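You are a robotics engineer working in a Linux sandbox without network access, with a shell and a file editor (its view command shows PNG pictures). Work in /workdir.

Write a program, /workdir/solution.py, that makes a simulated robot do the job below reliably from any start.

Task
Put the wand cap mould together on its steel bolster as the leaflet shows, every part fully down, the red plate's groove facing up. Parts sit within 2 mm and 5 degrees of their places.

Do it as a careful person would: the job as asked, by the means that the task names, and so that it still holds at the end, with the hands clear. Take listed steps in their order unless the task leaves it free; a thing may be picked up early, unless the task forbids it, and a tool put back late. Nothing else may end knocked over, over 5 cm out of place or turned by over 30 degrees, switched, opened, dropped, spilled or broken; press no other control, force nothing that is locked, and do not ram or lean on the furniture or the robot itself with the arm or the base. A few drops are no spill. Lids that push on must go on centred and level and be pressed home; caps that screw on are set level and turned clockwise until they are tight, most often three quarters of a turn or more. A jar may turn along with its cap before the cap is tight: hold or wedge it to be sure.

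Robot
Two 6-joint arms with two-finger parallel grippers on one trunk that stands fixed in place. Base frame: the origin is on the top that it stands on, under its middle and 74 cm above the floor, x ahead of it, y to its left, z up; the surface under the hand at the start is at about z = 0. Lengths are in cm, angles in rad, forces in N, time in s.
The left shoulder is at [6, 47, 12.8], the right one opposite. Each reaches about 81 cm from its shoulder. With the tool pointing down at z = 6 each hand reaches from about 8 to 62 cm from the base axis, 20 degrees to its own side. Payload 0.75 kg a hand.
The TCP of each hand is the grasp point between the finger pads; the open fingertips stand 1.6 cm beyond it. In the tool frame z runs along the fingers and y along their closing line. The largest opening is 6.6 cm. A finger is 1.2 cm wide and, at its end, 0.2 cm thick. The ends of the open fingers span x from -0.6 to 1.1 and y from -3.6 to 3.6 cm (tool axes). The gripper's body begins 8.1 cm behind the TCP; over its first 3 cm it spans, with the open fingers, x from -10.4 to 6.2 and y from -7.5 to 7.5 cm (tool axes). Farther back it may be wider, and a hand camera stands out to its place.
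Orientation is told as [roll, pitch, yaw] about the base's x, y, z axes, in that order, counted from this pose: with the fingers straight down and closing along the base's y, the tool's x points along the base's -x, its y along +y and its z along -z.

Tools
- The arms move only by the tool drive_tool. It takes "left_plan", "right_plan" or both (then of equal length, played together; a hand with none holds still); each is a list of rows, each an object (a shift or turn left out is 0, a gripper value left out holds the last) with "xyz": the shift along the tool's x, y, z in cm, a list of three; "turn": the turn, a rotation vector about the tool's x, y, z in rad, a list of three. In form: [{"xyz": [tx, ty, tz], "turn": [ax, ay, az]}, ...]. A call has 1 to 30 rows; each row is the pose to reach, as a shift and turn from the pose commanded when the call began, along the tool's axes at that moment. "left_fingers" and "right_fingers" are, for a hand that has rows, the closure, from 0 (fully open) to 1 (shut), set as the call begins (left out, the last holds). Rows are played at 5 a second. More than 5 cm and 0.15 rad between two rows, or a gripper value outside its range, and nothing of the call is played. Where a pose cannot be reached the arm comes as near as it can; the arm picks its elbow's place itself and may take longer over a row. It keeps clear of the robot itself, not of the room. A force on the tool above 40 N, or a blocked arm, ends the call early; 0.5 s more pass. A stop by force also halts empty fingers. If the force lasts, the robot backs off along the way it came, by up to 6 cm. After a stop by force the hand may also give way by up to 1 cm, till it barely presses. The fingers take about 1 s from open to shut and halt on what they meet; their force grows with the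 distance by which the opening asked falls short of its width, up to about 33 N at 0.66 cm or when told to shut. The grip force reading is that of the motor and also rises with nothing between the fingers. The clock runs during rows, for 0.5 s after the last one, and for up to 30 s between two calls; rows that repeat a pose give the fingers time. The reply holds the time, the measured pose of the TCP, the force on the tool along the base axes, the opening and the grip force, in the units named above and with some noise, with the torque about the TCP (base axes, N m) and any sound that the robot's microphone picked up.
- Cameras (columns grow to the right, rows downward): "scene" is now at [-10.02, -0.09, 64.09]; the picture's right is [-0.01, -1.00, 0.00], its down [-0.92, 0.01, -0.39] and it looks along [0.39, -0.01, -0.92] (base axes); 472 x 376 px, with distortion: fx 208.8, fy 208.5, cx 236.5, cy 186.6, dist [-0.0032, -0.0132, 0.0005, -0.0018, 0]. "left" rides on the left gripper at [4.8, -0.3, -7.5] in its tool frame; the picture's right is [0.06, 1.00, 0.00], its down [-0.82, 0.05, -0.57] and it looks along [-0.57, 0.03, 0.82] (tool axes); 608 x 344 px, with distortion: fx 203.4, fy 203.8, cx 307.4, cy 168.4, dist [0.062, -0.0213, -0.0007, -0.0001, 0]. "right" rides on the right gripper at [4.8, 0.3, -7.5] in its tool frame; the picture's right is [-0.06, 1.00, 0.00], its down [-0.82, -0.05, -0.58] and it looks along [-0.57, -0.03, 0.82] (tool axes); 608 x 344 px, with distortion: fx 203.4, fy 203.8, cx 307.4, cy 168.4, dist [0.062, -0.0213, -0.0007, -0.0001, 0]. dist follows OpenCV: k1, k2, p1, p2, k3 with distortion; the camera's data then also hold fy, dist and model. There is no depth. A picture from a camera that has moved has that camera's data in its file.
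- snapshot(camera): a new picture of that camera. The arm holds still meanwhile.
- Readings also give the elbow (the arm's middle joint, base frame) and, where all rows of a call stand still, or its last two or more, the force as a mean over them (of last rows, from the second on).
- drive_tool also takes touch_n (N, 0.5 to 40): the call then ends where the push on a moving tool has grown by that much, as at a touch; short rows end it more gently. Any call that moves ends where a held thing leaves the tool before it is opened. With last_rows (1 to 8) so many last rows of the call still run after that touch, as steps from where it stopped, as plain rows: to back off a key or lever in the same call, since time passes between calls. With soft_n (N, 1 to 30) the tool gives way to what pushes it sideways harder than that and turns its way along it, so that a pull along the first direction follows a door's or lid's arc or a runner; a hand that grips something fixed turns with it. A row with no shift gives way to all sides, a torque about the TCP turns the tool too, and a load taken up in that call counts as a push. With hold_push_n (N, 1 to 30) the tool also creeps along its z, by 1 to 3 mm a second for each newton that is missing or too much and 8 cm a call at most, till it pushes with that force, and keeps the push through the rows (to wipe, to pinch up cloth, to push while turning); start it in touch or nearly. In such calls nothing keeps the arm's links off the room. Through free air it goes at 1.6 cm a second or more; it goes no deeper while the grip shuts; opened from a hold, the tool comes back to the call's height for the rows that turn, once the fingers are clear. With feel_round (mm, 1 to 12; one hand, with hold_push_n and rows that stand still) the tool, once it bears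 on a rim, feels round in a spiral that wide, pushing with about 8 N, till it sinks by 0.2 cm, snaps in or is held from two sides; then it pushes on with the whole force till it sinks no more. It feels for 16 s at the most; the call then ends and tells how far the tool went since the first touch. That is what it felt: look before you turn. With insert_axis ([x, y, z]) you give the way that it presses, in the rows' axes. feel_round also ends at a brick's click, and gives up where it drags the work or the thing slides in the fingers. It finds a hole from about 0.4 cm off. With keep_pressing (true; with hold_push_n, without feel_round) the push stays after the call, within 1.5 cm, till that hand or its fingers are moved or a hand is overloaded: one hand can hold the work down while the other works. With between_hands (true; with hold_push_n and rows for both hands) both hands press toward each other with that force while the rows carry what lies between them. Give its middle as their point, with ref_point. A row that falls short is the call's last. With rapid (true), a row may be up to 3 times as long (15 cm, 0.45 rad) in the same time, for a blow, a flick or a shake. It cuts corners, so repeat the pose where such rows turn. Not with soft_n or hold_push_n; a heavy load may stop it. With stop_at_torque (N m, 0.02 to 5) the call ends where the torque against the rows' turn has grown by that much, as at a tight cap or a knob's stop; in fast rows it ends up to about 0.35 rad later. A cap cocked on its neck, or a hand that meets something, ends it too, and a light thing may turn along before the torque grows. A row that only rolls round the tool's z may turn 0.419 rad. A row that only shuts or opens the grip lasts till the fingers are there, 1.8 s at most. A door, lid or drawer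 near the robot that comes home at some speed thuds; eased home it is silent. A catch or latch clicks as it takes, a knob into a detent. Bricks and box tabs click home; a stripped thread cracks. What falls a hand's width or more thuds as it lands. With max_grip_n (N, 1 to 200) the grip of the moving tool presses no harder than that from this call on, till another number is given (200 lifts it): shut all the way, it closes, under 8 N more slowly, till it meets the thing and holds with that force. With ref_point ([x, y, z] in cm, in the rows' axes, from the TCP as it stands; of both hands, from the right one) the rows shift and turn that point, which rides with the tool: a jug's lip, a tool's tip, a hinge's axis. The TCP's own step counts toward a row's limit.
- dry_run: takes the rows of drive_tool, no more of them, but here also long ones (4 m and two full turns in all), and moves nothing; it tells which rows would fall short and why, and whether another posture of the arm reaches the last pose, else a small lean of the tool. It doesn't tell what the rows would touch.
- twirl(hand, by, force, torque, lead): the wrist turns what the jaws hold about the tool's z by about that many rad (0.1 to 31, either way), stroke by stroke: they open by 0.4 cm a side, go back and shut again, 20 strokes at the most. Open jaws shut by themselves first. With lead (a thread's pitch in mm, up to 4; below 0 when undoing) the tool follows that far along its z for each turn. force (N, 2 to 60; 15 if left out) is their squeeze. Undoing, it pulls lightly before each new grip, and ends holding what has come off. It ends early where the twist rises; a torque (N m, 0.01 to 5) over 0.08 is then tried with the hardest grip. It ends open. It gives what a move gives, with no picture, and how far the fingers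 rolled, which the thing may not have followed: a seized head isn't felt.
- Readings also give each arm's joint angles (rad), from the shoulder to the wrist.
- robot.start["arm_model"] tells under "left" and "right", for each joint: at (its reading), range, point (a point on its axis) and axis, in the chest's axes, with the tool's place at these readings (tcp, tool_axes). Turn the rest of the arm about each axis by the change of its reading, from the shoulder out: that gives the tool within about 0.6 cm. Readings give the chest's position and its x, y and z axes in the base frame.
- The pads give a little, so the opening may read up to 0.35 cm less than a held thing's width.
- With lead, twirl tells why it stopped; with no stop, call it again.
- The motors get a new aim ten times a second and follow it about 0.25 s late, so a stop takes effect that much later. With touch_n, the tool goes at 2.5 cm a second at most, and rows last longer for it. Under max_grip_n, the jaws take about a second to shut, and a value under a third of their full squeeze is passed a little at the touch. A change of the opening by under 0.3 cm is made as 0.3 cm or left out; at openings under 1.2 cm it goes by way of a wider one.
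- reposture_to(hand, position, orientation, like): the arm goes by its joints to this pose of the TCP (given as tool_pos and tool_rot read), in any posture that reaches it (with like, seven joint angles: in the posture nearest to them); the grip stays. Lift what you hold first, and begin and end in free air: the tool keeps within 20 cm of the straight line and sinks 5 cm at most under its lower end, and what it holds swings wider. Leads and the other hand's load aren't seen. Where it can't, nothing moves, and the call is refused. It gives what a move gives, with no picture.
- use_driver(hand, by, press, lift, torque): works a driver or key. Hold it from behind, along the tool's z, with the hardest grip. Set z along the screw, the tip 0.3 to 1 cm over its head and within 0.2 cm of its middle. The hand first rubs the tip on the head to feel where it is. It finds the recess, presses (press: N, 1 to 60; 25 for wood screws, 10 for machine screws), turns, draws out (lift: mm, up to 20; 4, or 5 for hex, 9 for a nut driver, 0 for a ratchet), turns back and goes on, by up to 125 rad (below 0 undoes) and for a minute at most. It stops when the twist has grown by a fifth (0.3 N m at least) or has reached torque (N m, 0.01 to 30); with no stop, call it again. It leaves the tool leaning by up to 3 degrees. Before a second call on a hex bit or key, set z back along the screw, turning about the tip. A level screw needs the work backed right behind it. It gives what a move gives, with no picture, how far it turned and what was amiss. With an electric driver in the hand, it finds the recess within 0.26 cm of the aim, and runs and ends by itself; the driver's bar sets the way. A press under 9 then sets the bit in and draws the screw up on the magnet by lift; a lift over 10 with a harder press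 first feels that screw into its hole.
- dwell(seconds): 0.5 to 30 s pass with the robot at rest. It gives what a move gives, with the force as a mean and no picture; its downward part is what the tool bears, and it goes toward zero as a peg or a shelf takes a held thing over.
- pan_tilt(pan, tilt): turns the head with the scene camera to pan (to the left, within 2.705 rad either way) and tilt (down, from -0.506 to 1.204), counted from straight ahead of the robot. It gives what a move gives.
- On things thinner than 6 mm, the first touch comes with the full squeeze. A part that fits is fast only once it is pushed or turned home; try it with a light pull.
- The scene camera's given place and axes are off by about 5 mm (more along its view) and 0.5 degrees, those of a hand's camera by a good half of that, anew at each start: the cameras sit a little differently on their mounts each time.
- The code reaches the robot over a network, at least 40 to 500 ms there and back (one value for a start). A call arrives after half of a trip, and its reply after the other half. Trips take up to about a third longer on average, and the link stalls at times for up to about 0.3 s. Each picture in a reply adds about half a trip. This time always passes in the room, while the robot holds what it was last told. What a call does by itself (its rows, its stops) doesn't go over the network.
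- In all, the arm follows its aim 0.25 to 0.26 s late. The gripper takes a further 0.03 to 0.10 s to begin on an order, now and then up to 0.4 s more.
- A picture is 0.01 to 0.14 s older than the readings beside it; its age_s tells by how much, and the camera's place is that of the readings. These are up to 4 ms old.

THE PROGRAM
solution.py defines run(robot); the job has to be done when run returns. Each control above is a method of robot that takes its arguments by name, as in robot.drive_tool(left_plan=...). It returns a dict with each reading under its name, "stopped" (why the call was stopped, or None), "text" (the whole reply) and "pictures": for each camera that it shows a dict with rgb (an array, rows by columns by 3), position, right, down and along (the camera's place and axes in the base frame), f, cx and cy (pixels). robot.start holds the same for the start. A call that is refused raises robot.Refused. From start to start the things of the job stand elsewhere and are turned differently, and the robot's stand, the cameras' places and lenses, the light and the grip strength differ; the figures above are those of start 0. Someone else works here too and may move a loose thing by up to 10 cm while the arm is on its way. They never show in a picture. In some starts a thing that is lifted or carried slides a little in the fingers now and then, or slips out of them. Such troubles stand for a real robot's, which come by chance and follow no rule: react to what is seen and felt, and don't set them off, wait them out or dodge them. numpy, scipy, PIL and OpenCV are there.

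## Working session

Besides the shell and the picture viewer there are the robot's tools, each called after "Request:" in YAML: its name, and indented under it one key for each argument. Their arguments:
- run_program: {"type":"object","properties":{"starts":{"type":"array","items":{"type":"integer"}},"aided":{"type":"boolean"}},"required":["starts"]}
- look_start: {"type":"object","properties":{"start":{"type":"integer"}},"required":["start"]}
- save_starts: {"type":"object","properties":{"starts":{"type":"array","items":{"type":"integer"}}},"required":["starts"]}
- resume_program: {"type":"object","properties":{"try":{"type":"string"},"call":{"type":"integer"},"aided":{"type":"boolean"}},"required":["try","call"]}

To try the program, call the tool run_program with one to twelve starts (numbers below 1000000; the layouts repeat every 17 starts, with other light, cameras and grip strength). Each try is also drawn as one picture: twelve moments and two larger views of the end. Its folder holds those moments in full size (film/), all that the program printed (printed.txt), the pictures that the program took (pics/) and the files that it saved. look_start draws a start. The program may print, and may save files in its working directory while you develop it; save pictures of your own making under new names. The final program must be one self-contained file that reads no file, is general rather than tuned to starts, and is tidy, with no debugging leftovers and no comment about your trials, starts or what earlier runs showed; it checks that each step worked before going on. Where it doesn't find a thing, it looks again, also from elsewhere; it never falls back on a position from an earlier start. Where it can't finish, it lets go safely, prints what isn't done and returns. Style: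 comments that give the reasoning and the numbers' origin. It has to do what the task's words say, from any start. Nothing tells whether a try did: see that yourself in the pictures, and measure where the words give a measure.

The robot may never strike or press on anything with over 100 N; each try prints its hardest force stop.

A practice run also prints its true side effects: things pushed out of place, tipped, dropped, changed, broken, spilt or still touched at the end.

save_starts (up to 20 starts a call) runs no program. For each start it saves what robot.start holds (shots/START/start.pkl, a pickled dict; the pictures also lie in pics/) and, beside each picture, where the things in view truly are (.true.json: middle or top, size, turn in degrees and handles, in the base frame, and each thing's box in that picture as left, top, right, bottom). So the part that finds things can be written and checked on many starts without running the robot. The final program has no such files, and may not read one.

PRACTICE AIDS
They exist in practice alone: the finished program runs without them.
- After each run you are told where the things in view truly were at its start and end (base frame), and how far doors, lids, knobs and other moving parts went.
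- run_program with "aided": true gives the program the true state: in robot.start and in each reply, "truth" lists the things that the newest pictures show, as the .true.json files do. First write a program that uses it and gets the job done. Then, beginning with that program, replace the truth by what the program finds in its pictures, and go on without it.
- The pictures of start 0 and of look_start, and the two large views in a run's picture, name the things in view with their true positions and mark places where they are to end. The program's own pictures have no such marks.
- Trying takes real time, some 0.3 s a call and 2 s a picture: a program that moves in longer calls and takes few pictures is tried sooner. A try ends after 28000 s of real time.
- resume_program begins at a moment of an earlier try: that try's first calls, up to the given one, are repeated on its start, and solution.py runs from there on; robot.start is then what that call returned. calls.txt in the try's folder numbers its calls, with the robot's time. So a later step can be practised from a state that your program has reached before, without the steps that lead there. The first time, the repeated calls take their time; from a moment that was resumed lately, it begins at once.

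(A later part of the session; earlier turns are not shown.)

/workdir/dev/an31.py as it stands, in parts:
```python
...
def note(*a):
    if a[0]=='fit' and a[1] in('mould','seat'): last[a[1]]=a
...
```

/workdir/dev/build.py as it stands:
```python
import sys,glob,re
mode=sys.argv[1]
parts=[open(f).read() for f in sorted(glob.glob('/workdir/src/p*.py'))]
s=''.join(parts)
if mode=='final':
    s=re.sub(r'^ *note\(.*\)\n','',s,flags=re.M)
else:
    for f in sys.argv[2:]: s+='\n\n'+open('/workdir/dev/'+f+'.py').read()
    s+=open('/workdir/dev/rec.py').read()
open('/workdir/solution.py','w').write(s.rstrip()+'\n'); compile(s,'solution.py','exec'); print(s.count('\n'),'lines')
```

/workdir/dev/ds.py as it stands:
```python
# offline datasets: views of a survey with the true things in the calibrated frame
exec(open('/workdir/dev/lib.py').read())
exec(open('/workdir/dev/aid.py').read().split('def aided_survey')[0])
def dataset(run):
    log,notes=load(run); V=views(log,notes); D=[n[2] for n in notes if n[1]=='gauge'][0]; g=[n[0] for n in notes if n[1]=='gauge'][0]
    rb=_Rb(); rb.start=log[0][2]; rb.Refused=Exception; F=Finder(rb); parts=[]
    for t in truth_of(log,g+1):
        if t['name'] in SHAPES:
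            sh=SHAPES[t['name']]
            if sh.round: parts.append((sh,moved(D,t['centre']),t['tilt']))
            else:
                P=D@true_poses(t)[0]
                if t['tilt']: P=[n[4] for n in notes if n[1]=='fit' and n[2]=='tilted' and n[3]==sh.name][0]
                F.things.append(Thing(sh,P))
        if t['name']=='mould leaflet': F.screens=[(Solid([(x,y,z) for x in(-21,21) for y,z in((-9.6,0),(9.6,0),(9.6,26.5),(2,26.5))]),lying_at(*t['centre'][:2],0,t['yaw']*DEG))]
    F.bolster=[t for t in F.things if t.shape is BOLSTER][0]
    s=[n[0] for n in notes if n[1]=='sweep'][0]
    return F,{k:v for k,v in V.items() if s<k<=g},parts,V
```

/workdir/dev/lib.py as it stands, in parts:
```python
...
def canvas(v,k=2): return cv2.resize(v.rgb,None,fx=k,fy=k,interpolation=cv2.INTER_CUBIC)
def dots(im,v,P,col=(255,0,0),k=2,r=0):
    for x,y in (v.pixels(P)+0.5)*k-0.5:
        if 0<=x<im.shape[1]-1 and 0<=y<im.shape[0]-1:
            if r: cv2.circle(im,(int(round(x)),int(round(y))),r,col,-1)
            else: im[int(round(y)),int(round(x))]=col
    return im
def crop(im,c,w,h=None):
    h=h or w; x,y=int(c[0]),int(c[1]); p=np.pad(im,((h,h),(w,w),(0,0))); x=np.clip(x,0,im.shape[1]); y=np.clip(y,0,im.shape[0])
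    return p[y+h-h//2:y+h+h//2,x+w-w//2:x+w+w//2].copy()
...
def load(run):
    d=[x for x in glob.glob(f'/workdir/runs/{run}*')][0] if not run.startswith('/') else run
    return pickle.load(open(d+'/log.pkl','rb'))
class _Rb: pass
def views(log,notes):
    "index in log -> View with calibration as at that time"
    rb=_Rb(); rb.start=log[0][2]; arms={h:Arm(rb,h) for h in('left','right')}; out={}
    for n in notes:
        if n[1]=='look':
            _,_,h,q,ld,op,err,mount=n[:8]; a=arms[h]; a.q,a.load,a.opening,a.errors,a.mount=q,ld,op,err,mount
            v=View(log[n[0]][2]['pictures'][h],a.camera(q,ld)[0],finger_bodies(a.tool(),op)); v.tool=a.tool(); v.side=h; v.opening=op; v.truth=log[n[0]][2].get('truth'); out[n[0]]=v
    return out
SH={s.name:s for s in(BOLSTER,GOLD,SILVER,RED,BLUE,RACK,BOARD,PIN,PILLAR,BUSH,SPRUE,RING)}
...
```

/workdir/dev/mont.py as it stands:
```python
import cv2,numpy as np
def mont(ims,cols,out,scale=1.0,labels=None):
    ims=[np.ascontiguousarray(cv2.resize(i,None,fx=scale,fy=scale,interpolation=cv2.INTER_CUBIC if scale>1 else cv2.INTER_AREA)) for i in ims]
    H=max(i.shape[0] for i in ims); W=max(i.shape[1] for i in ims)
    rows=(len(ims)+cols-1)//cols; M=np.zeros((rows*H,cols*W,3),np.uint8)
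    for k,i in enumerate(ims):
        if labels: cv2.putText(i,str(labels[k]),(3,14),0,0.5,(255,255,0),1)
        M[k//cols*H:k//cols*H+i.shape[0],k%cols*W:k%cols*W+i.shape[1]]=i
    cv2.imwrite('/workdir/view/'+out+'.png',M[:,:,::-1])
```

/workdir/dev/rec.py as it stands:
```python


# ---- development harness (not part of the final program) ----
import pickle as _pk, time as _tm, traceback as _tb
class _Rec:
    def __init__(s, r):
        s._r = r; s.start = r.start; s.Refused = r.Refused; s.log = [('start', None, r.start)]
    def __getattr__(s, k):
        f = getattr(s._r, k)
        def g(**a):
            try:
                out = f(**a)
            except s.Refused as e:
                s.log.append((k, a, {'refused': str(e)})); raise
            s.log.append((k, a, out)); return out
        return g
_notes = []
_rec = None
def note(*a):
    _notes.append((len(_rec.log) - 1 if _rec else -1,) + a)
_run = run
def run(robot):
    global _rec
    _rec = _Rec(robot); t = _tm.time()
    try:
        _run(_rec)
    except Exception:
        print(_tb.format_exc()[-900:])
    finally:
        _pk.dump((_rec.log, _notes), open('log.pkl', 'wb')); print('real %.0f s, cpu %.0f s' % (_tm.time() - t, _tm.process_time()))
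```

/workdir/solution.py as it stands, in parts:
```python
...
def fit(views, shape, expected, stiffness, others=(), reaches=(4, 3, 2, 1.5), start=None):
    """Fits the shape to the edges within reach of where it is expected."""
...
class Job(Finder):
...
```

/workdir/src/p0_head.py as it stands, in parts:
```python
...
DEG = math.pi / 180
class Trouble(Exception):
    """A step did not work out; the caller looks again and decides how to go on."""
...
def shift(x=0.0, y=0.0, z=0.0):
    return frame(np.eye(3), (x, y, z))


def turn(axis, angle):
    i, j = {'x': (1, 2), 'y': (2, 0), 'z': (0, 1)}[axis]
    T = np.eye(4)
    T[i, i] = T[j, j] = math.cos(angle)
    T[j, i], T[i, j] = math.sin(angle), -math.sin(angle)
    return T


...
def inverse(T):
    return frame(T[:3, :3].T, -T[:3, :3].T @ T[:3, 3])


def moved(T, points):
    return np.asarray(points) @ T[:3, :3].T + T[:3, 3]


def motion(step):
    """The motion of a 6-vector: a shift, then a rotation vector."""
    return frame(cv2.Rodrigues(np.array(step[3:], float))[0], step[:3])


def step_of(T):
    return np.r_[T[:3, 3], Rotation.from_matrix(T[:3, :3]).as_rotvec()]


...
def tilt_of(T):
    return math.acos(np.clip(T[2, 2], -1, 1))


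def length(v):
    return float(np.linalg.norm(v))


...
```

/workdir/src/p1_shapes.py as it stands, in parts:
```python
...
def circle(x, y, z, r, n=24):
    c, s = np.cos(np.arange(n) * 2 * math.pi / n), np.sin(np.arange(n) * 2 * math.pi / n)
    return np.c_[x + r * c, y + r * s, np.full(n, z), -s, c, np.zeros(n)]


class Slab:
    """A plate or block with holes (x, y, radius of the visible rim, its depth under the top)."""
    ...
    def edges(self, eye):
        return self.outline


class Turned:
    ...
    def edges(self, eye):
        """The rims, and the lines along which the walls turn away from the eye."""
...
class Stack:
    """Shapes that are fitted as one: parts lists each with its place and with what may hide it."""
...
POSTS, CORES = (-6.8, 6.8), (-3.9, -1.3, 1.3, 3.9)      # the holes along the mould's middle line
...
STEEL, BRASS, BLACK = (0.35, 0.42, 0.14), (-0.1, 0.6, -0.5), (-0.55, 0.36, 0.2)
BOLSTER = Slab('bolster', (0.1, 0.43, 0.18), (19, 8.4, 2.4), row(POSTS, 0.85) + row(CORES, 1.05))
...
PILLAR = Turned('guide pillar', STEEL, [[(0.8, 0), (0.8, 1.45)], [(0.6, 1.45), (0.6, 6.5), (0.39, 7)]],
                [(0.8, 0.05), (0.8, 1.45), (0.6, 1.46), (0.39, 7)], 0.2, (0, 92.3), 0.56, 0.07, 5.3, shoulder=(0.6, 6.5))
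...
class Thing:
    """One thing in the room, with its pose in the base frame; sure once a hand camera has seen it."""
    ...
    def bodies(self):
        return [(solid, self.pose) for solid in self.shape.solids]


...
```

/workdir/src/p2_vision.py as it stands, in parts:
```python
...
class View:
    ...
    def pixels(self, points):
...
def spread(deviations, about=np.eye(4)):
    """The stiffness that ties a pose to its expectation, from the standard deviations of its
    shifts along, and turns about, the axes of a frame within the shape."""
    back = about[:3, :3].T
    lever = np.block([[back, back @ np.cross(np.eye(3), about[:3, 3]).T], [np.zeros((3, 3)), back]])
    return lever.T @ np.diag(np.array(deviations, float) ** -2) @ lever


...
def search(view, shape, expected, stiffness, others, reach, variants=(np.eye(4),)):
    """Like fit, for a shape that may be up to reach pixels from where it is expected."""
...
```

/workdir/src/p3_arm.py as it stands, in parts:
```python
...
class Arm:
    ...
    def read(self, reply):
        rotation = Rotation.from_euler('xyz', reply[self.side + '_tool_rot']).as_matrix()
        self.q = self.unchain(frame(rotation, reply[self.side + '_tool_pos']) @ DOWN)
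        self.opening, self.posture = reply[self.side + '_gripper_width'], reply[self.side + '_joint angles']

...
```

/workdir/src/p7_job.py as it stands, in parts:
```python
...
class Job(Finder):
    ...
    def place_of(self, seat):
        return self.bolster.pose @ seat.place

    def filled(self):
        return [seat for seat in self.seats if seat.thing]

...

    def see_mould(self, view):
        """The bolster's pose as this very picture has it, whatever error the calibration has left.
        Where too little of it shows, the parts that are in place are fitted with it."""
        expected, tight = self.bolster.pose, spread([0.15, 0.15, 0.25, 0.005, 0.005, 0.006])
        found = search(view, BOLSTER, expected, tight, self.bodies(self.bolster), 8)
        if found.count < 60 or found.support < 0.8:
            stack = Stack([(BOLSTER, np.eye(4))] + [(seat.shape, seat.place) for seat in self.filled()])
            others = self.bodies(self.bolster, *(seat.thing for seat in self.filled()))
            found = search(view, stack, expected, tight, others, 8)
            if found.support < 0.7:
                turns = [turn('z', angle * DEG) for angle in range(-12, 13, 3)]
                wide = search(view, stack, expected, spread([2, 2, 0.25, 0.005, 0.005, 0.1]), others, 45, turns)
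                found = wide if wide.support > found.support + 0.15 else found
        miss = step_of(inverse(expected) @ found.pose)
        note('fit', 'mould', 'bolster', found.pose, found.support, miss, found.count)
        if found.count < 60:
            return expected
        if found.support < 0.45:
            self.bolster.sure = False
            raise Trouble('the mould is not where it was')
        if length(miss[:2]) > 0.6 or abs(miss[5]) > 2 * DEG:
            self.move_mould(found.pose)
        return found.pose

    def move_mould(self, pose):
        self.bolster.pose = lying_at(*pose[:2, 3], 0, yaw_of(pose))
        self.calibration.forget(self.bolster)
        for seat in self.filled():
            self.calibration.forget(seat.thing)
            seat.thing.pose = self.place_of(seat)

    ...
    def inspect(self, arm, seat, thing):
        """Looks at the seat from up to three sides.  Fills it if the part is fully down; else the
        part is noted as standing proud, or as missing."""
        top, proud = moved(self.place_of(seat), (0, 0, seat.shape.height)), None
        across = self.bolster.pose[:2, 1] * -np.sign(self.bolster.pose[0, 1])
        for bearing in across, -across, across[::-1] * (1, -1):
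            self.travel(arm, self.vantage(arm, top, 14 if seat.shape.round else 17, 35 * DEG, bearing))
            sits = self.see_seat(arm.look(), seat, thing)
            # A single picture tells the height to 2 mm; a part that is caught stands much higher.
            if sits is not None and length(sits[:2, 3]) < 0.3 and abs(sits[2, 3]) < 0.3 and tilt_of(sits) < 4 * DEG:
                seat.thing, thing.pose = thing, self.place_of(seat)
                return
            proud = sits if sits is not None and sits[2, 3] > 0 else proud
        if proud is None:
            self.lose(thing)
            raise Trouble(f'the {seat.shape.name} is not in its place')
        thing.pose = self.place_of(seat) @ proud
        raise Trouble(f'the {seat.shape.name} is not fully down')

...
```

View /workdir/view/a.png

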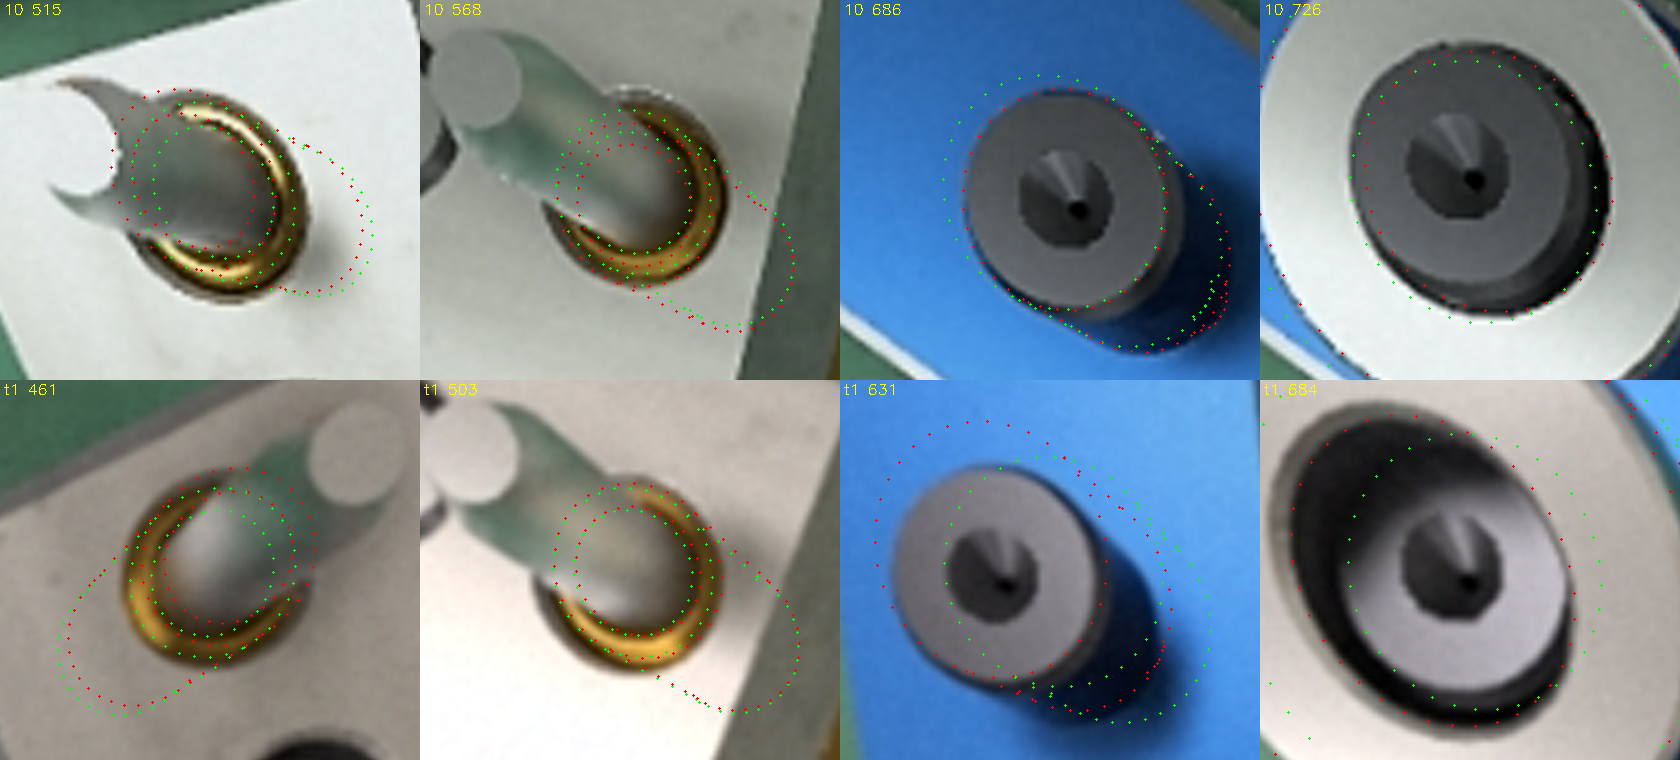

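```bash
cd /workdir && cat > dev/tr.py <<'E'
exec(open('/workdir/dev/lib.py').read())
log,notes=load(sys.argv[1])
for i in map(int,sys.argv[2:]):
    i=max(k for k in range(min(i,len(log)-1)+1) if log[k][2].get('truth'))
    print(i,'; '.join('%s %s y%s t%s'%(t['name'][:12],t['centre'],t.get('yaw'),t.get('tilt')) for t in log[i][2]['truth']))
E
python dev/tr.py 015_start1 631 684 9999; python dev/tr.py 015_start10 686 726;  python dev/show.py 015_start1 600 720 -lower | cut -c1-200; ls runs/015_start1 runs/015_start1/film | head -30
```

```text
631 mould bolste [29.3, 2.8, 1.2] y-78.0 t0; gold strippe [29.3, 2.8, 2.9] y-78.0 t0; silver cavit [29.3, 2.8, 4.5] y101.0 t0; red runner p [29.3, 2.8, 6.1] y-78.0 t0; blue top pla [29.3, 2.8, 7.3] y102.0 t0; core pin [30.1, -1.0, 3.1] y-64.0 t0; core pin [28.5, 6.6, 3.1] y176.0 t0; core pin [29.6, 1.5, 3.1] y-168.0 t0; core pin [29.0, 4.1, 3.1] y43.0 t0; guide pillar [27.9, 9.4, 4.3] y73.0 t0; guide bush [27.9, 9.4, 4.5] y131.0 t0; guide pillar [30.7, -3.9, 4.3] y-168.0 t0; guide bush [30.7, -3.9, 4.5] y-168.0 t0; sprue bush [29.3, 2.8, 8.1] y114.0 t0; locating rin [41.7, -16.2, 0.6] y-59.0 t0; mould leafle [60.5, 2.3, 13.3] y-91.0 t0
684 mould bolste [29.3, 2.8, 1.2] y-78.0 t0; gold strippe [29.3, 2.8, 2.9] y-78.0 t0; silver cavit [29.2, 2.8, 4.5] y102.0 t0; red runner p [29.2, 2.8, 6.1] y-78.0 t0; blue top pla [29.2, 2.8, 7.3] y102.0 t0; core pin [30.1, -1.0, 3.1] y-64.0 t0; core pin [28.5, 6.6, 3.1] y176.0 t0; core pin [29.6, 1.5, 3.1] y-168.0 t0; core pin [29.0, 4.1, 3.1] y43.0 t0; guide pillar [27.9, 9.4, 4.3] y72.0 t1; guide bush [27.9, 9.4, 4.5] y131.0 t0; guide pillar [30.6, -3.9, 4.3] y-168.0 t2; guide bush [30.6, -3.9, 4.5] y-168.0 t0; sprue bush [29.2, 2.8, 8.1] y108.0 t0; locating rin [29.2, 2.6, 9.4] y177.0 t19; core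 rack [32.4, -24.0, 0.7] y-89.0 t0
684 mould bolste [29.3, 2.8, 1.2] y-78.0 t0; gold strippe [29.3, 2.8, 2.9] y-78.0 t0; silver cavit [29.2, 2.8, 4.5] y102.0 t0; red runner p [29.2, 2.8, 6.1] y-78.0 t0; blue top pla [29.2, 2.8, 7.3] y102.0 t0; core pin [30.1, -1.0, 3.1] y-64.0 t0; core pin [28.5, 6.6, 3.1] y176.0 t0; core pin [29.6, 1.5, 3.1] y-168.0 t0; core pin [29.0, 4.1, 3.1] y43.0 t0; guide pillar [27.9, 9.4, 4.3] y72.0 t1; guide bush [27.9, 9.4, 4.5] y131.0 t0; guide pillar [30.6, -3.9, 4.3] y-168.0 t2; guide bush [30.6, -3.9, 4.5] y-168.0 t0; sprue bush [29.2, 2.8, 8.1] y108.0 t0; locating rin [29.2, 2.6, 9.4] y177.0 t19; core rack [32.4, -24.0, 0.7] y-89.0 t0
686 mould bolste [32.8, 3.7, 1.2] y-89.0 t0; gold strippe [32.8, 3.7, 2.9] y91.0 t0; silver cavit [32.8, 3.6, 4.5] y91.0 t0; red runner p [32.8, 3.6, 6.1] y91.0 t0; blue top pla [32.8, 3.6, 7.3] y91.0 t0; core pin [32.8, 7.6, 3.1] y-29.0 t0; core pin [32.8, 5.0, 3.1] y-179.0 t0; core pin [32.9, 2.4, 3.1] y46.0 t0; core pin [32.9, -0.2, 3.1] y92.0 t0; guide pillar [32.7, 10.5, 4.3] y178.0 t1; guide bush [32.9, -3.1, 4.5] y91.0 t0; guide pillar [32.9, -3.1, 4.3] y-179.0 t1; guide bush [32.7, 10.5, 4.5] y0.0 t0; sprue bush [32.8, 3.6, 8.1] y-165.0 t0; locating rin [29.8, -18.8, 2.0] y-111.0 t0; core rack [33.9, -25.2, 0.7] y-90.0 t0
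726 mould bolste [32.8, 3.7, 1.2] y-89.0 t0; gold strippe [32.8, 3.7, 2.9] y91.0 t0; silver cavit [32.8, 3.7, 4.5] y91.0 t0; red runner p [32.8, 3.7, 6.1] y91.0 t0; blue top pla [32.9, 3.8, 7.3] y91.0 t0; core pin [32.8, 7.6, 3.1] y-29.0 t0; core pin [32.8, 5.0, 3.1] y-179.0 t0; core pin [32.9, 2.4, 3.1] y46.0 t0; core pin [32.9, -0.2, 3.1] y92.0 t0; guide pillar [32.7, 10.5, 4.3] y179.0 t0; guide bush [32.9, -3.1, 4.5] y91.0 t0; guide pillar [33.0, -3.1, 4.3] y-179.0 t0; guide bush [32.7, 10.5, 4.5] y1.0 t0; sprue bush [32.9, 3.8, 8.1] y-165.0 t0; locating rin [32.9, 3.8, 8.6] y61.0 t0; core rack [33.9, -25.2, 0.7] y-90.0 t0
606 reached [-0.06  0.02 -0.05]
607 fit pre sprue bush @[ 10.88 -23.76  -0.2 ]t0 0.96 [ 0.03 -0.02 -0.01 -0.03 -0.09  0.  ]
608 shut sprue bush 2.24
610 fit grip sprue bush @[ 10.91 -23.85   3.18]t0 0.88 [-0.   -0.07  0.08 -0.06  0.32 -0.01]
614 fit grip sprue bush @[29.4   3.03  9.92]t0 0.79 [-0.02  0.01 -0.    0.03 -0.09  0.01]
614 fit mould bolster @[29.33  3.06 -0.01]t0 1.00 [-0.    0.04 -0.01 -0.   -0.05  0.05] 60
623 lowered sprue bush -0.04 0.10 [1.2000000000000002]
631 fit mould bolster @[29.36  3.05 -0.  ]t0 0.89 [ 0.02  0.06 -0.   -0.01  0.01  0.11] 64
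631 fit seat sprue bush @[29.38  3.03  6.28]t4 0.86 [ 0.02  0.02 -0.52  3.41 -2.93  0.  ]
631 plan locating ring right @[ 41.81 -15.87   0.  ]t0 @[0.17 0.62 1.94]t168
635 fit pre locating ring @[ 41.71 -15.91   0.19]t0 0.50 [-0.02 -0.11  0.19  0.01 -0.01  0.  ]
644 reached [-0.01 -0.07 -0.27]
645 fit pre locating ring @[ 41.68 -15.88   0.24]t0 0.71 [-0.03 -0.01  0.06 -0.01  0.03  0.  ]
646 shut locating ring 4.72
648 fit grip locating ring @[ 41.69 -15.9    3.93]t0 0.82 [ 0.01 -0.08 -0.07 -0.05  0.25 -0.01]
653 fit grip locating ring @[29.21  3.19 11.49]t0 0.77 [ 0.    0.    0.   -0.03 -0.25 -0.01]
653 fit mould bolster @[28.91  2.96 -0.09]t0 0.45 [ 0.01 -0.4  -0.09  0.04 -0.01 -0.03] 60
676 lowered locating ring 0.31 0.48 [1.5999999999999996]
684 fit mould bolster @[29.34  3.09  0.02]t0 1.00 [-0.02  0.05  0.02 -0.02 -0.01  0.08] 77
684 fit seat locating ring @[29.32  2.99  8.92]t3 0.32 [ 0.09 -0.03  0.9  -1.33  2.86 -0.  ]
runs/015_start1:
calls.txt
film
film.png
log.pkl
pics
printed.txt
solution.py

runs/015_start1/film:
00_0s.png
01_31s.png
02_69s.png
03_122s.png
04_175s.png
05_248s.png
06_344s.png
07_484s.png
08_640s.png
09_794s.png
10_935s.png
11_1062s.png
```

```bash
cd /workdir && cat > dev/an33.py <<'E'
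exec(open('/workdir/dev/ds.py').read())
f6=lambda x:'[%5.2f %5.2f %5.2f %4.1f %4.1f %4.1f]'%tuple(np.r_[x[:3],x[3:]/DEG])
tight=spread([0.15,0.15,0.25,0.005,0.005,0.006])
for run in sys.argv[1:]:
    log,notes=load(run); V=views(log,notes); rb=_Rb(); rb.start=log[0][2]; J=Job(rb); k=0
    for n in notes:
        if n[1]!='fit': continue
        v=V[max(i for i in V if i<=n[0])]
        if n[2]=='grip': v.fingers+=[(s,n[4]) for s in SH[n[3]].solids]
        if n[2]=='mould':
            B=n[4]@inverse(motion(n[6])); J.bolster=Thing(BOLSTER,B); J.things=[J.bolster]+[s.thing for s in J.filled()]
            for s in J.filled(): s.thing.pose=J.place_of(s)
            seat=J.seats[k]; isseat=len(v.fingers)==4
            if isseat: t=Thing(seat.shape,J.place_of(seat)); J.things.append(t)
            if k>=6:
                sl=[s for s in J.filled() if not s.shape.round]
                a=search(v,BOLSTER,B,tight,J.bodies(J.bolster),8)
                st=Stack([(BOLSTER,np.eye(4))]+[(s.shape,s.place) for s in sl]); b=search(v,st,B,tight,J.bodies(J.bolster,*(s.thing for s in sl)),8)
                st=Stack([(BOLSTER,np.eye(4))]+[(s.shape,s.place) for s in sl[-1:]]); c=search(v,st,B,tight,J.bodies(J.bolster,*(s.thing for s in sl[-1:])),8)
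                print(run[-2:],'%-6s'%seat.shape.name[:6],'seat' if isseat else 'put ',' | '.join('%.2f n%3d %s'%(f.support,f.count,f6(step_of(inverse(B)@f.pose))) for f in(a,b,c)))
            if isseat: seat.thing=t; k+=1
E
OMP_NUM_THREADS=1 timeout 500 python dev/an33.py 015_start10 015_start1
```

```text
10 gold p put  1.00 n 33 [ 0.02  0.01 -0.03  0.0  0.0 -0.0] | 1.00 n 33 [ 0.02  0.01 -0.03  0.0  0.0 -0.0] | 1.00 n 33 [ 0.02  0.01 -0.03  0.0  0.0 -0.0]
10 gold p seat 1.00 n 90 [ 0.00 -0.01 -0.01  0.0  0.0  0.0] | 1.00 n 90 [ 0.00 -0.01 -0.01  0.0  0.0  0.0] | 1.00 n 90 [ 0.00 -0.01 -0.01  0.0  0.0  0.0]
10 silver put  1.00 n 29 [-0.00 -0.02 -0.03  0.0  0.0 -0.0] | 1.00 n 60 [ 0.16 -0.02 -0.03  0.1  0.0 -0.0] | 1.00 n 60 [ 0.16 -0.02 -0.03  0.1  0.0 -0.0]
10 silver seat 1.00 n 64 [-0.01  0.02 -0.01 -0.0  0.0  0.0] | 1.00 n 64 [-0.01  0.02 -0.01 -0.0  0.0  0.0] | 1.00 n 64 [-0.01  0.02 -0.01 -0.0  0.0  0.0]
10 guide  put  1.00 n 49 [ 0.01  0.04 -0.00 -0.0  0.0  0.0] | 0.85 n142 [ 0.09  0.05  0.10  0.1  0.1  0.1] | 0.85 n142 [ 0.09  0.05  0.10  0.1  0.1  0.1]
10 guide  seat 0.99 n 76 [-0.01  0.04 -0.02 -0.0  0.0 -0.0] | 0.85 n309 [ 0.08  0.03  0.07 -0.1  0.1 -0.1] | 0.84 n255 [ 0.08  0.05  0.07 -0.1  0.1 -0.1]
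10 guide  put  1.00 n 89 [ 0.01  0.09 -0.04 -0.0 -0.0 -0.1] | 0.75 n283 [ 0.06  0.10 -0.03  0.1  0.1 -0.1] | 0.72 n248 [ 0.05  0.09 -0.04  0.1  0.0 -0.0]
10 guide  seat 0.91 n 90 [-0.04  0.17 -0.18 -0.0 -0.1 -0.1] | 0.65 n234 [ 0.06  0.18 -0.05  0.1  0.1 -0.1] | 0.68 n216 [-0.01  0.19 -0.09  0.2  0.2 -0.1]
10 red pl put  0.00 n  0 [ 0.00  0.00  0.00  0.0  0.0  0.0] | 0.81 n 72 [ 0.15 -0.01  0.01  0.0  0.0  0.0] | 0.81 n 72 [ 0.15 -0.01  0.01  0.0  0.0  0.0]
10 red pl seat 1.00 n 68 [-0.00  0.02 -0.00 -0.0  0.0  0.0] | 0.97 n111 [ 0.03  0.04  0.25  0.1  0.0  0.0] | 1.00 n 68 [-0.00  0.02 -0.00 -0.0  0.0  0.0]
10 blue p put  0.00 n  0 [ 0.00  0.00  0.00  0.0  0.0  0.0] | 0.97 n 32 [ 0.03 -0.04 -0.17  0.0 -0.0  0.0] | 0.97 n 32 [ 0.03 -0.04 -0.17  0.0 -0.0  0.0]
10 blue p seat 1.00 n 74 [-0.01  0.03 -0.01 -0.0  0.0  0.0] | 0.93 n161 [ 0.03  0.07  0.31  0.2  0.0  0.0] | 1.00 n119 [-0.09 -0.05 -0.68 -0.6 -0.0  0.0]
10 sprue  put  1.00 n 49 [ 0.05  0.08 -0.03 -0.0 -0.0  0.0] | 0.98 n197 [ 0.12  0.11 -0.11  0.0  0.3  0.2] | 0.98 n197 [ 0.12  0.11 -0.11  0.0  0.3  0.2]
10 sprue  seat 1.00 n 84 [ 0.00  0.11  0.03 -0.0  0.0 -0.0] | 0.95 n259 [ 0.06  0.13 -0.04 -0.1  0.3 -0.0] | 0.95 n259 [ 0.06  0.13 -0.04 -0.1  0.3 -0.0]
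10 locati put  1.00 n 37 [ 0.04  0.08 -0.02 -0.0 -0.0  0.1] | 0.90 n163 [ 0.14  0.09  0.02 -0.1  0.2  0.2] | 0.90 n163 [ 0.14  0.09  0.02 -0.1  0.2  0.2]
10 locati seat 1.00 n 80 [-0.00  0.12 -0.01 -0.0  0.0 -0.1] | 0.97 n284 [ 0.00  0.12 -0.07 -0.7 -0.1 -0.0] | 0.97 n230 [ 0.00  0.12 -0.07 -0.7 -0.1 -0.0]
t1 gold p put  1.00 n 35 [-0.00  0.01  0.02  0.0 -0.0  0.0] | 1.00 n 35 [-0.00  0.01  0.02  0.0 -0.0  0.0] | 1.00 n 35 [-0.00  0.01  0.02  0.0 -0.0  0.0]
t1 gold p seat 1.00 n 85 [ 0.05  0.07 -0.00  0.0 -0.0  0.0] | 1.00 n 85 [ 0.05  0.07 -0.00  0.0 -0.0  0.0] | 1.00 n 85 [ 0.05  0.07 -0.00  0.0 -0.0  0.0]
t1 silver put  1.00 n 33 [ 0.02 -0.01 -0.05 -0.0  0.0 -0.1] | 1.00 n 63 [ 0.02  0.01 -0.06 -0.0  0.1 -0.2] | 1.00 n 63 [ 0.02  0.01 -0.06 -0.0  0.1 -0.2]
t1 silver seat 0.98 n 65 [ 0.04  0.07 -0.02 -0.0  0.0  0.0] | 0.98 n 65 [ 0.04  0.07 -0.02 -0.0  0.0  0.0] | 0.98 n 65 [ 0.04  0.07 -0.02 -0.0  0.0  0.0]
t1 guide  put  1.00 n 83 [-0.02  0.08  0.02 -0.0 -0.1  0.0] | 0.98 n206 [-0.02  0.06  0.04  0.5 -0.1 -0.2] | 0.98 n206 [-0.02  0.06  0.04  0.5 -0.1 -0.2]
t1 guide  seat 1.00 n 96 [-0.04  0.05  0.02 -0.0 -0.0  0.0] | 0.97 n175 [-0.04  0.04  0.01 -0.2  0.0 -0.0] | 0.97 n162 [-0.04  0.04  0.01 -0.2  0.0 -0.0]
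t1 guide  put  1.00 n 97 [ 0.03  0.08 -0.00 -0.0 -0.1 -0.0] | 0.71 n255 [ 0.05  0.09  0.02  0.5 -0.0 -0.2] | 0.71 n255 [ 0.05  0.09  0.02  0.5 -0.0 -0.2]
t1 guide  seat 1.00 n 87 [ 0.03  0.10 -0.11 -0.0 -0.0 -0.1] | 0.85 n208 [ 0.04  0.11 -0.10  0.4  0.1 -0.2] | 0.83 n188 [ 0.03  0.11 -0.09  0.4  0.1 -0.2]
t1 red pl put  0.00 n  0 [ 0.00  0.00  0.00  0.0  0.0  0.0] | 0.94 n 62 [ 0.07  0.02 -0.04  0.0  0.1 -0.1] | 0.94 n 62 [ 0.07  0.02 -0.04  0.0  0.1 -0.1]
t1 red pl seat 1.00 n 46 [ 0.02  0.09 -0.00 -0.0 -0.0 -0.0] | 0.93 n120 [-0.11  0.10  0.18  0.0 -0.0 -0.1] | 0.98 n 84 [-0.09  0.12  0.14  0.2 -0.0 -0.1]
t1 blue p put  0.00 n  0 [ 0.00  0.00  0.00  0.0  0.0  0.0] | 0.94 n 36 [-0.02 -0.01 -0.12  0.0  0.1 -0.2] | 0.94 n 36 [-0.02 -0.01 -0.12  0.0  0.1 -0.2]
t1 blue p seat 1.00 n 75 [ 0.02  0.07 -0.01 -0.0  0.0  0.1] | 0.89 n157 [ 0.06  0.10  0.61  0.5  0.0 -0.1] | 1.00 n 75 [ 0.02  0.07 -0.01 -0.0  0.0  0.1]
t1 sprue  put  1.00 n 60 [-0.00  0.04 -0.01 -0.0 -0.0  0.0] | 0.98 n156 [ 0.02  0.01 -0.04  0.1 -0.1 -0.2] | 0.98 n156 [ 0.02  0.01 -0.04  0.1 -0.1 -0.2]
t1 sprue  seat 0.85 n 66 [ 0.04  0.69 -0.09 -0.1  0.0  0.1] | 0.78 n278 [ 0.07  0.04 -0.06 -0.2  0.1  0.0] | 0.95 n140 [ 0.06  0.05 -0.03 -0.2  0.1  0.0]
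t1 locati put  0.44 n 57 [ 0.03 -0.39 -0.10  0.0 -0.0  0.0] | 0.99 n149 [ 0.01  0.05 -0.04 -0.7 -0.0 -0.1] | 0.99 n149 [ 0.01  0.05 -0.04 -0.7 -0.0 -0.1]
t1 locati seat 1.00 n 77 [-0.02  0.05  0.02 -0.0 -0.0  0.1] | 0.66 n271 [-0.04  0.06  0.18  0.3 -0.1 -0.1] | 0.89 n155 [-0.04  0.05  0.16  0.4 -0.0  0.0]
```

```bash
cd /workdir && python - <<'E'
p='src/p7_job.py'; s=open(p).read()
a=s.index("    def see_mould(self, view):"); b=s.index("    def move_mould(self, pose):")
s=s[:a]+'''    def see_mould(self, view):
        """The mould's pose as this very picture has it, whatever error the calibration has left.
        The topmost plate is fitted with the bolster, of which it leaves little to be seen."""
        plates = [seat for seat in self.filled() if not seat.shape.round][-1:]
        plates = [seat for seat in plates if len(view.edges(seat.shape, seat.thing.pose, self.bodies(seat.thing))) > 25]
        stack = Stack([(BOLSTER, np.eye(4))] + [(seat.shape, seat.place) for seat in plates])
        others, expected = self.bodies(self.bolster, *(seat.thing for seat in plates)), self.bolster.pose
        found = fit([view], stack, expected, spread([0.15, 0.15, 0.25, 0.005, 0.005, 0.006]), others)
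        # It may have been nudged, or moved; only a clearly better match is believed.
        for play, reach, angles in (0.5, 12, [0]), (2, 45, range(-12, 13, 3)):
            if found.support < 0.85:
                wide = search(view, stack, expected, spread([play, play, 0.25, 0.005, 0.005, 0.05 * play]), others,
                              reach, [turn('z', angle * DEG) for angle in angles])
                found = wide if wide.support > max(0.65, found.support + 0.15) and wide.count > 60 else found
        miss = step_of(inverse(expected) @ found.pose)
        note('fit', 'mould', 'bolster', found.pose, found.support, miss, found.count)
        if found.support < 0.45 and found.count > 60:
            self.bolster.sure = False
            raise Trouble('the mould is not where it was')
        if found.support < 0.6 or found.count < 25:
            return expected
        if length(miss[:2]) > 0.4 or abs(miss[5]) > 1.5 * DEG:
            self.move_mould(found.pose)
        return found.pose

'''+s[b:]
s=s.replace('''            # A single picture tells the height to 2 mm; a part that is caught stands much higher.
            if sits is not None and length(sits[:2, 3]) < 0.3 and abs(sits[2, 3]) < 0.3 and tilt_of(sits) < 4 * DEG:
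''','''            # A single picture tells the height to about 3 mm.  A part that is caught rests on a rim
            # 1.3 cm or more above its seat, or is cocked by more than its 0.6 mm of play allow.
            if (sits is not None and length(sits[:2, 3]) < 0.3 and abs(sits[2, 3]) < 0.45
                    and tilt_of(sits) < (4.5 if seat.shape.round else 2.5) * DEG):
''')
open(p,'w').write(s)
E
OMP_NUM_THREADS=1 timeout 500 python dev/an31.py 015_start10 015_start1 2>&1 | cut -c1-175 | sed 's/ old .*//' | awk 'NR>12' | grep -v "pin mould\|pillar mould"; python dev/build.py dev
```

```text
      seat True 0.96 col 0.29 [-0.02 -0.01 -0.16  0.5  -0.48  0.  ] mould 0.94 n103 0.2s | next(empty) False 0.23 col 0.64 z 1.4
      seat True 0.93 col 0.29 [-0.01 -0.02 -0.17  0.64 -0.63  0.  ] mould 0.98 n80 0.2s | next(empty) False 0.49 col 0.00 z 0.9
10 397 gold plate mould 1.00 n33 [ 0.02  0.01 -0.03  0.    0.01 -0.03]
      seat True 1.00 col 0.45 [ 0.09  0.05  0.12  1.07  0.33 -0.03] mould 1.00 n90 0.9s | next(empty) False 0.23 col 0.24 z 2.1
10 443 silver plate mould 1.00 n57 [-0.   -0.04  0.    0.05  0.01 -0.04]
      seat True 0.91 col 0.64 [ 0.12 -0.02  0.09 -0.04  0.58 -0.31] mould 1.00 n64 0.9s | next(empty) False 0.00 col 0.00 z 0.0
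10 495 guide bush mould 0.84 n142 [0.09 0.05 0.1  0.11 0.14 0.13]
      seat True 0.69 col 0.18 [-0.03 -0.03  0.36  0.46 -1.16  0.  ] mould 0.84 n255 0.5s | next(empty) False 0.70 col 0.00 z -0.0
10 546 guide bush mould 0.72 n248 [ 0.04  0.09 -0.04  0.13  0.07 -0.04]
      seat True 0.57 col 0.21 [-0.01 -0.03  0.35  0.12  0.41 -0.  ] mould 0.70 n216 0.5s | next(empty) False 1.00 col 0.00 z -0.8
groove True False
groove True False
10 591 red plate mould 0.81 n72 [ 0.15 -0.01  0.01  0.03  0.01  0.02]
      seat True 1.00 col 0.41 [ 0.11 -0.04  0.17  1.07  0.34 -0.03] mould 1.00 n68 0.6s | next(empty) False 0.23 col 0.00 z -0.1
10 628 blue plate mould 0.97 n32 [ 0.03 -0.04 -0.17  0.01 -0.02  0.03]
      seat True 0.94 col 0.47 [ 0.15 -0.04  0.02 -0.29  0.15  0.09] mould 1.00 n74 0.4s | next(empty) False 0.20 col 0.00 z 0.9
10 670 sprue bush mould 0.98 n197 [ 0.12  0.11 -0.11  0.01  0.26  0.17]
      seat True 0.94 col 0.51 [-0.05 -0.03 -0.1  -0.2   1.55  0.  ] mould 0.95 n258 0.2s | next(empty) False 0.26 col 0.03 z 1.9
10 707 locating ring mould 0.90 n163 [ 0.14  0.09  0.02 -0.05  0.19  0.24]
      seat True 0.86 col 0.31 [-0.01 -0.01  0.23 -1.01  1.31 -0.  ] mould 0.97 n238 0.1s | next(empty) False 0.38 col 0.00 z 0.1
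      seat True 0.81 col 0.76 [-0.02 -0.06  0.16 -1.54  0.3  -0.  ] mould 0.93 n121 0.1s | next(empty) False 0.00 col 0.00 z 0.0
      seat True 0.83 col 0.60 [ 0.02 -0.05 -0.24  0.85  0.95  0.  ] mould 0.92 n143 0.1s | next(empty) False 0.30 col 0.61 z 0.1
      seat True 0.74 col 0.97 [-0.    0.01 -0.07 -1.43  0.38 -0.  ] mould 0.94 n133 0.1s | next(empty) False 0.41 col 0.00 z 1.5
      seat True 0.84 col 0.68 [-0.03 -0.04 -0.19  0.81 -0.34 -0.  ] mould 1.00 n105 0.1s | next(empty) False 0.25 col 0.61 z 0.1
      seat True 0.92 col 0.36 [-0.02 -0.02 -0.12  0.24 -0.35  0.  ] mould 1.00 n68 0.1s | next(empty) False 0.51 col 0.00 z 1.0
t1 341 gold plate mould 1.00 n35 [-0.    0.01  0.02  0.   -0.    0.  ]
      seat True 0.99 col 0.50 [ 0.13  0.06  0.06  0.75 -0.16 -0.15] mould 1.00 n85 0.9s | next(empty) False 0.31 col 0.14 z 4.8
t1 388 silver plate mould 1.00 n63 [ 0.02  0.01 -0.06 -0.04  0.05 -0.16]
      seat True 0.82 col 0.73 [-0.06 -0.11  0.06 -0.04  0.38 -0.28] mould 1.00 n65 0.8s | next(empty) False 0.15 col 0.00 z 4.1
t1 440 guide bush mould 0.98 n206 [-0.02  0.06  0.04  0.47 -0.11 -0.19]
      seat True 0.64 col 0.23 [-0.01 -0.03  0.41  1.02 -0.02 -0.  ] mould 0.97 n162 0.3s | next(empty) False 0.00 col 0.00 z 0.0
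t1 482 guide bush mould 0.72 n255 [ 0.05  0.09  0.03  0.54 -0.03 -0.16]
      seat True 0.55 col 0.22 [-0.04 -0.02  0.5   0.39 -1.19  0.  ] mould 0.82 n188 0.5s | next(empty) False 0.68 col 0.00 z 0.0
groove True False
groove True False
t1 530 red plate mould 0.94 n62 [ 0.07  0.02 -0.04  0.    0.09 -0.12]
      seat True 1.00 col 0.42 [-0.02 -0.03 -0.1  -0.81  0.87 -0.37] mould 1.00 n46 0.5s | next(empty) False 0.16 col 0.00 z -0.0
t1 570 blue plate mould 0.97 n33 [-0.02 -0.01 -0.12 -0.    0.05 -0.15]
      seat True 1.00 col 0.70 [ 0.08 -0.15 -0.04 -0.33  1.08 -0.6 ] mould 1.00 n75 0.4s | next(empty) False 0.26 col 0.00 z 1.2
t1 614 sprue bush mould 0.98 n156 [ 0.02  0.01 -0.04  0.09 -0.1  -0.23]
      seat True 0.91 col 0.14 [-0.    0.01 -0.27  3.53 -3.29 -0.  ] mould 0.95 n140 0.1s | next(empty) False 0.22 col 0.00 z 0.1
t1 653 locating ring mould 0.99 n149 [ 0.02  0.05 -0.05 -0.69 -0.01 -0.15]
      seat True 0.69 col 0.69 [ 0.03 -0.09  0.42  0.66 11.76 -0.  ] mould 0.89 n155 0.5s 
1803 lines
```

```bash
cd /workdir && cat > dev/an34.py <<'E'
exec(open('/workdir/dev/ds.py').read())
ims=[]; lab=[]
for run,idx in (('015_start10',(495,515,568)),('015_start1',(461,482,503))):
    log,notes=load(run); V=views(log,notes)
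    for i in idx:
        v=V[i]; n=[n for n in notes if n[0]==i and n[1]=='fit' and n[2]=='mould'][0]; B=n[4]
        S=fit([v],Slab('s',STEEL,(16.6,5.4,2.2)),B@shift(z=3.4),spread([.2,.2,.03,.003,.003,.01]),[(s,B@shift(x,0,0.8)) for s in PILLAR.solids for x in POSTS]).pose
        x=min(POSTS,key=lambda x:length(v.pixels(moved(S,(x,0,2.2)))-(304,140)))
        im=canvas(v,10)
        for r,col in((0.6,(255,0,0)),(0.85,(0,255,0)),(1.0,(0,0,255))): dots(im,v,moved(S,circle(x,0,2.2,r,30)[:,:3]),col,10,1)
        dots(im,v,moved(S,circle(x,0,4.4,.39,20)[:,:3]),(255,0,255),10,1)
        ims.append(crop(im,v.pixels(moved(S,(x,0,2.6)))*10,540,480)); lab.append('%s %d'%(run[-2:],i))
mont(ims,3,'a',1,lab)
E
OMP_NUM_THREADS=1 timeout 500 python dev/an34.py
```

```text
(no output)
```

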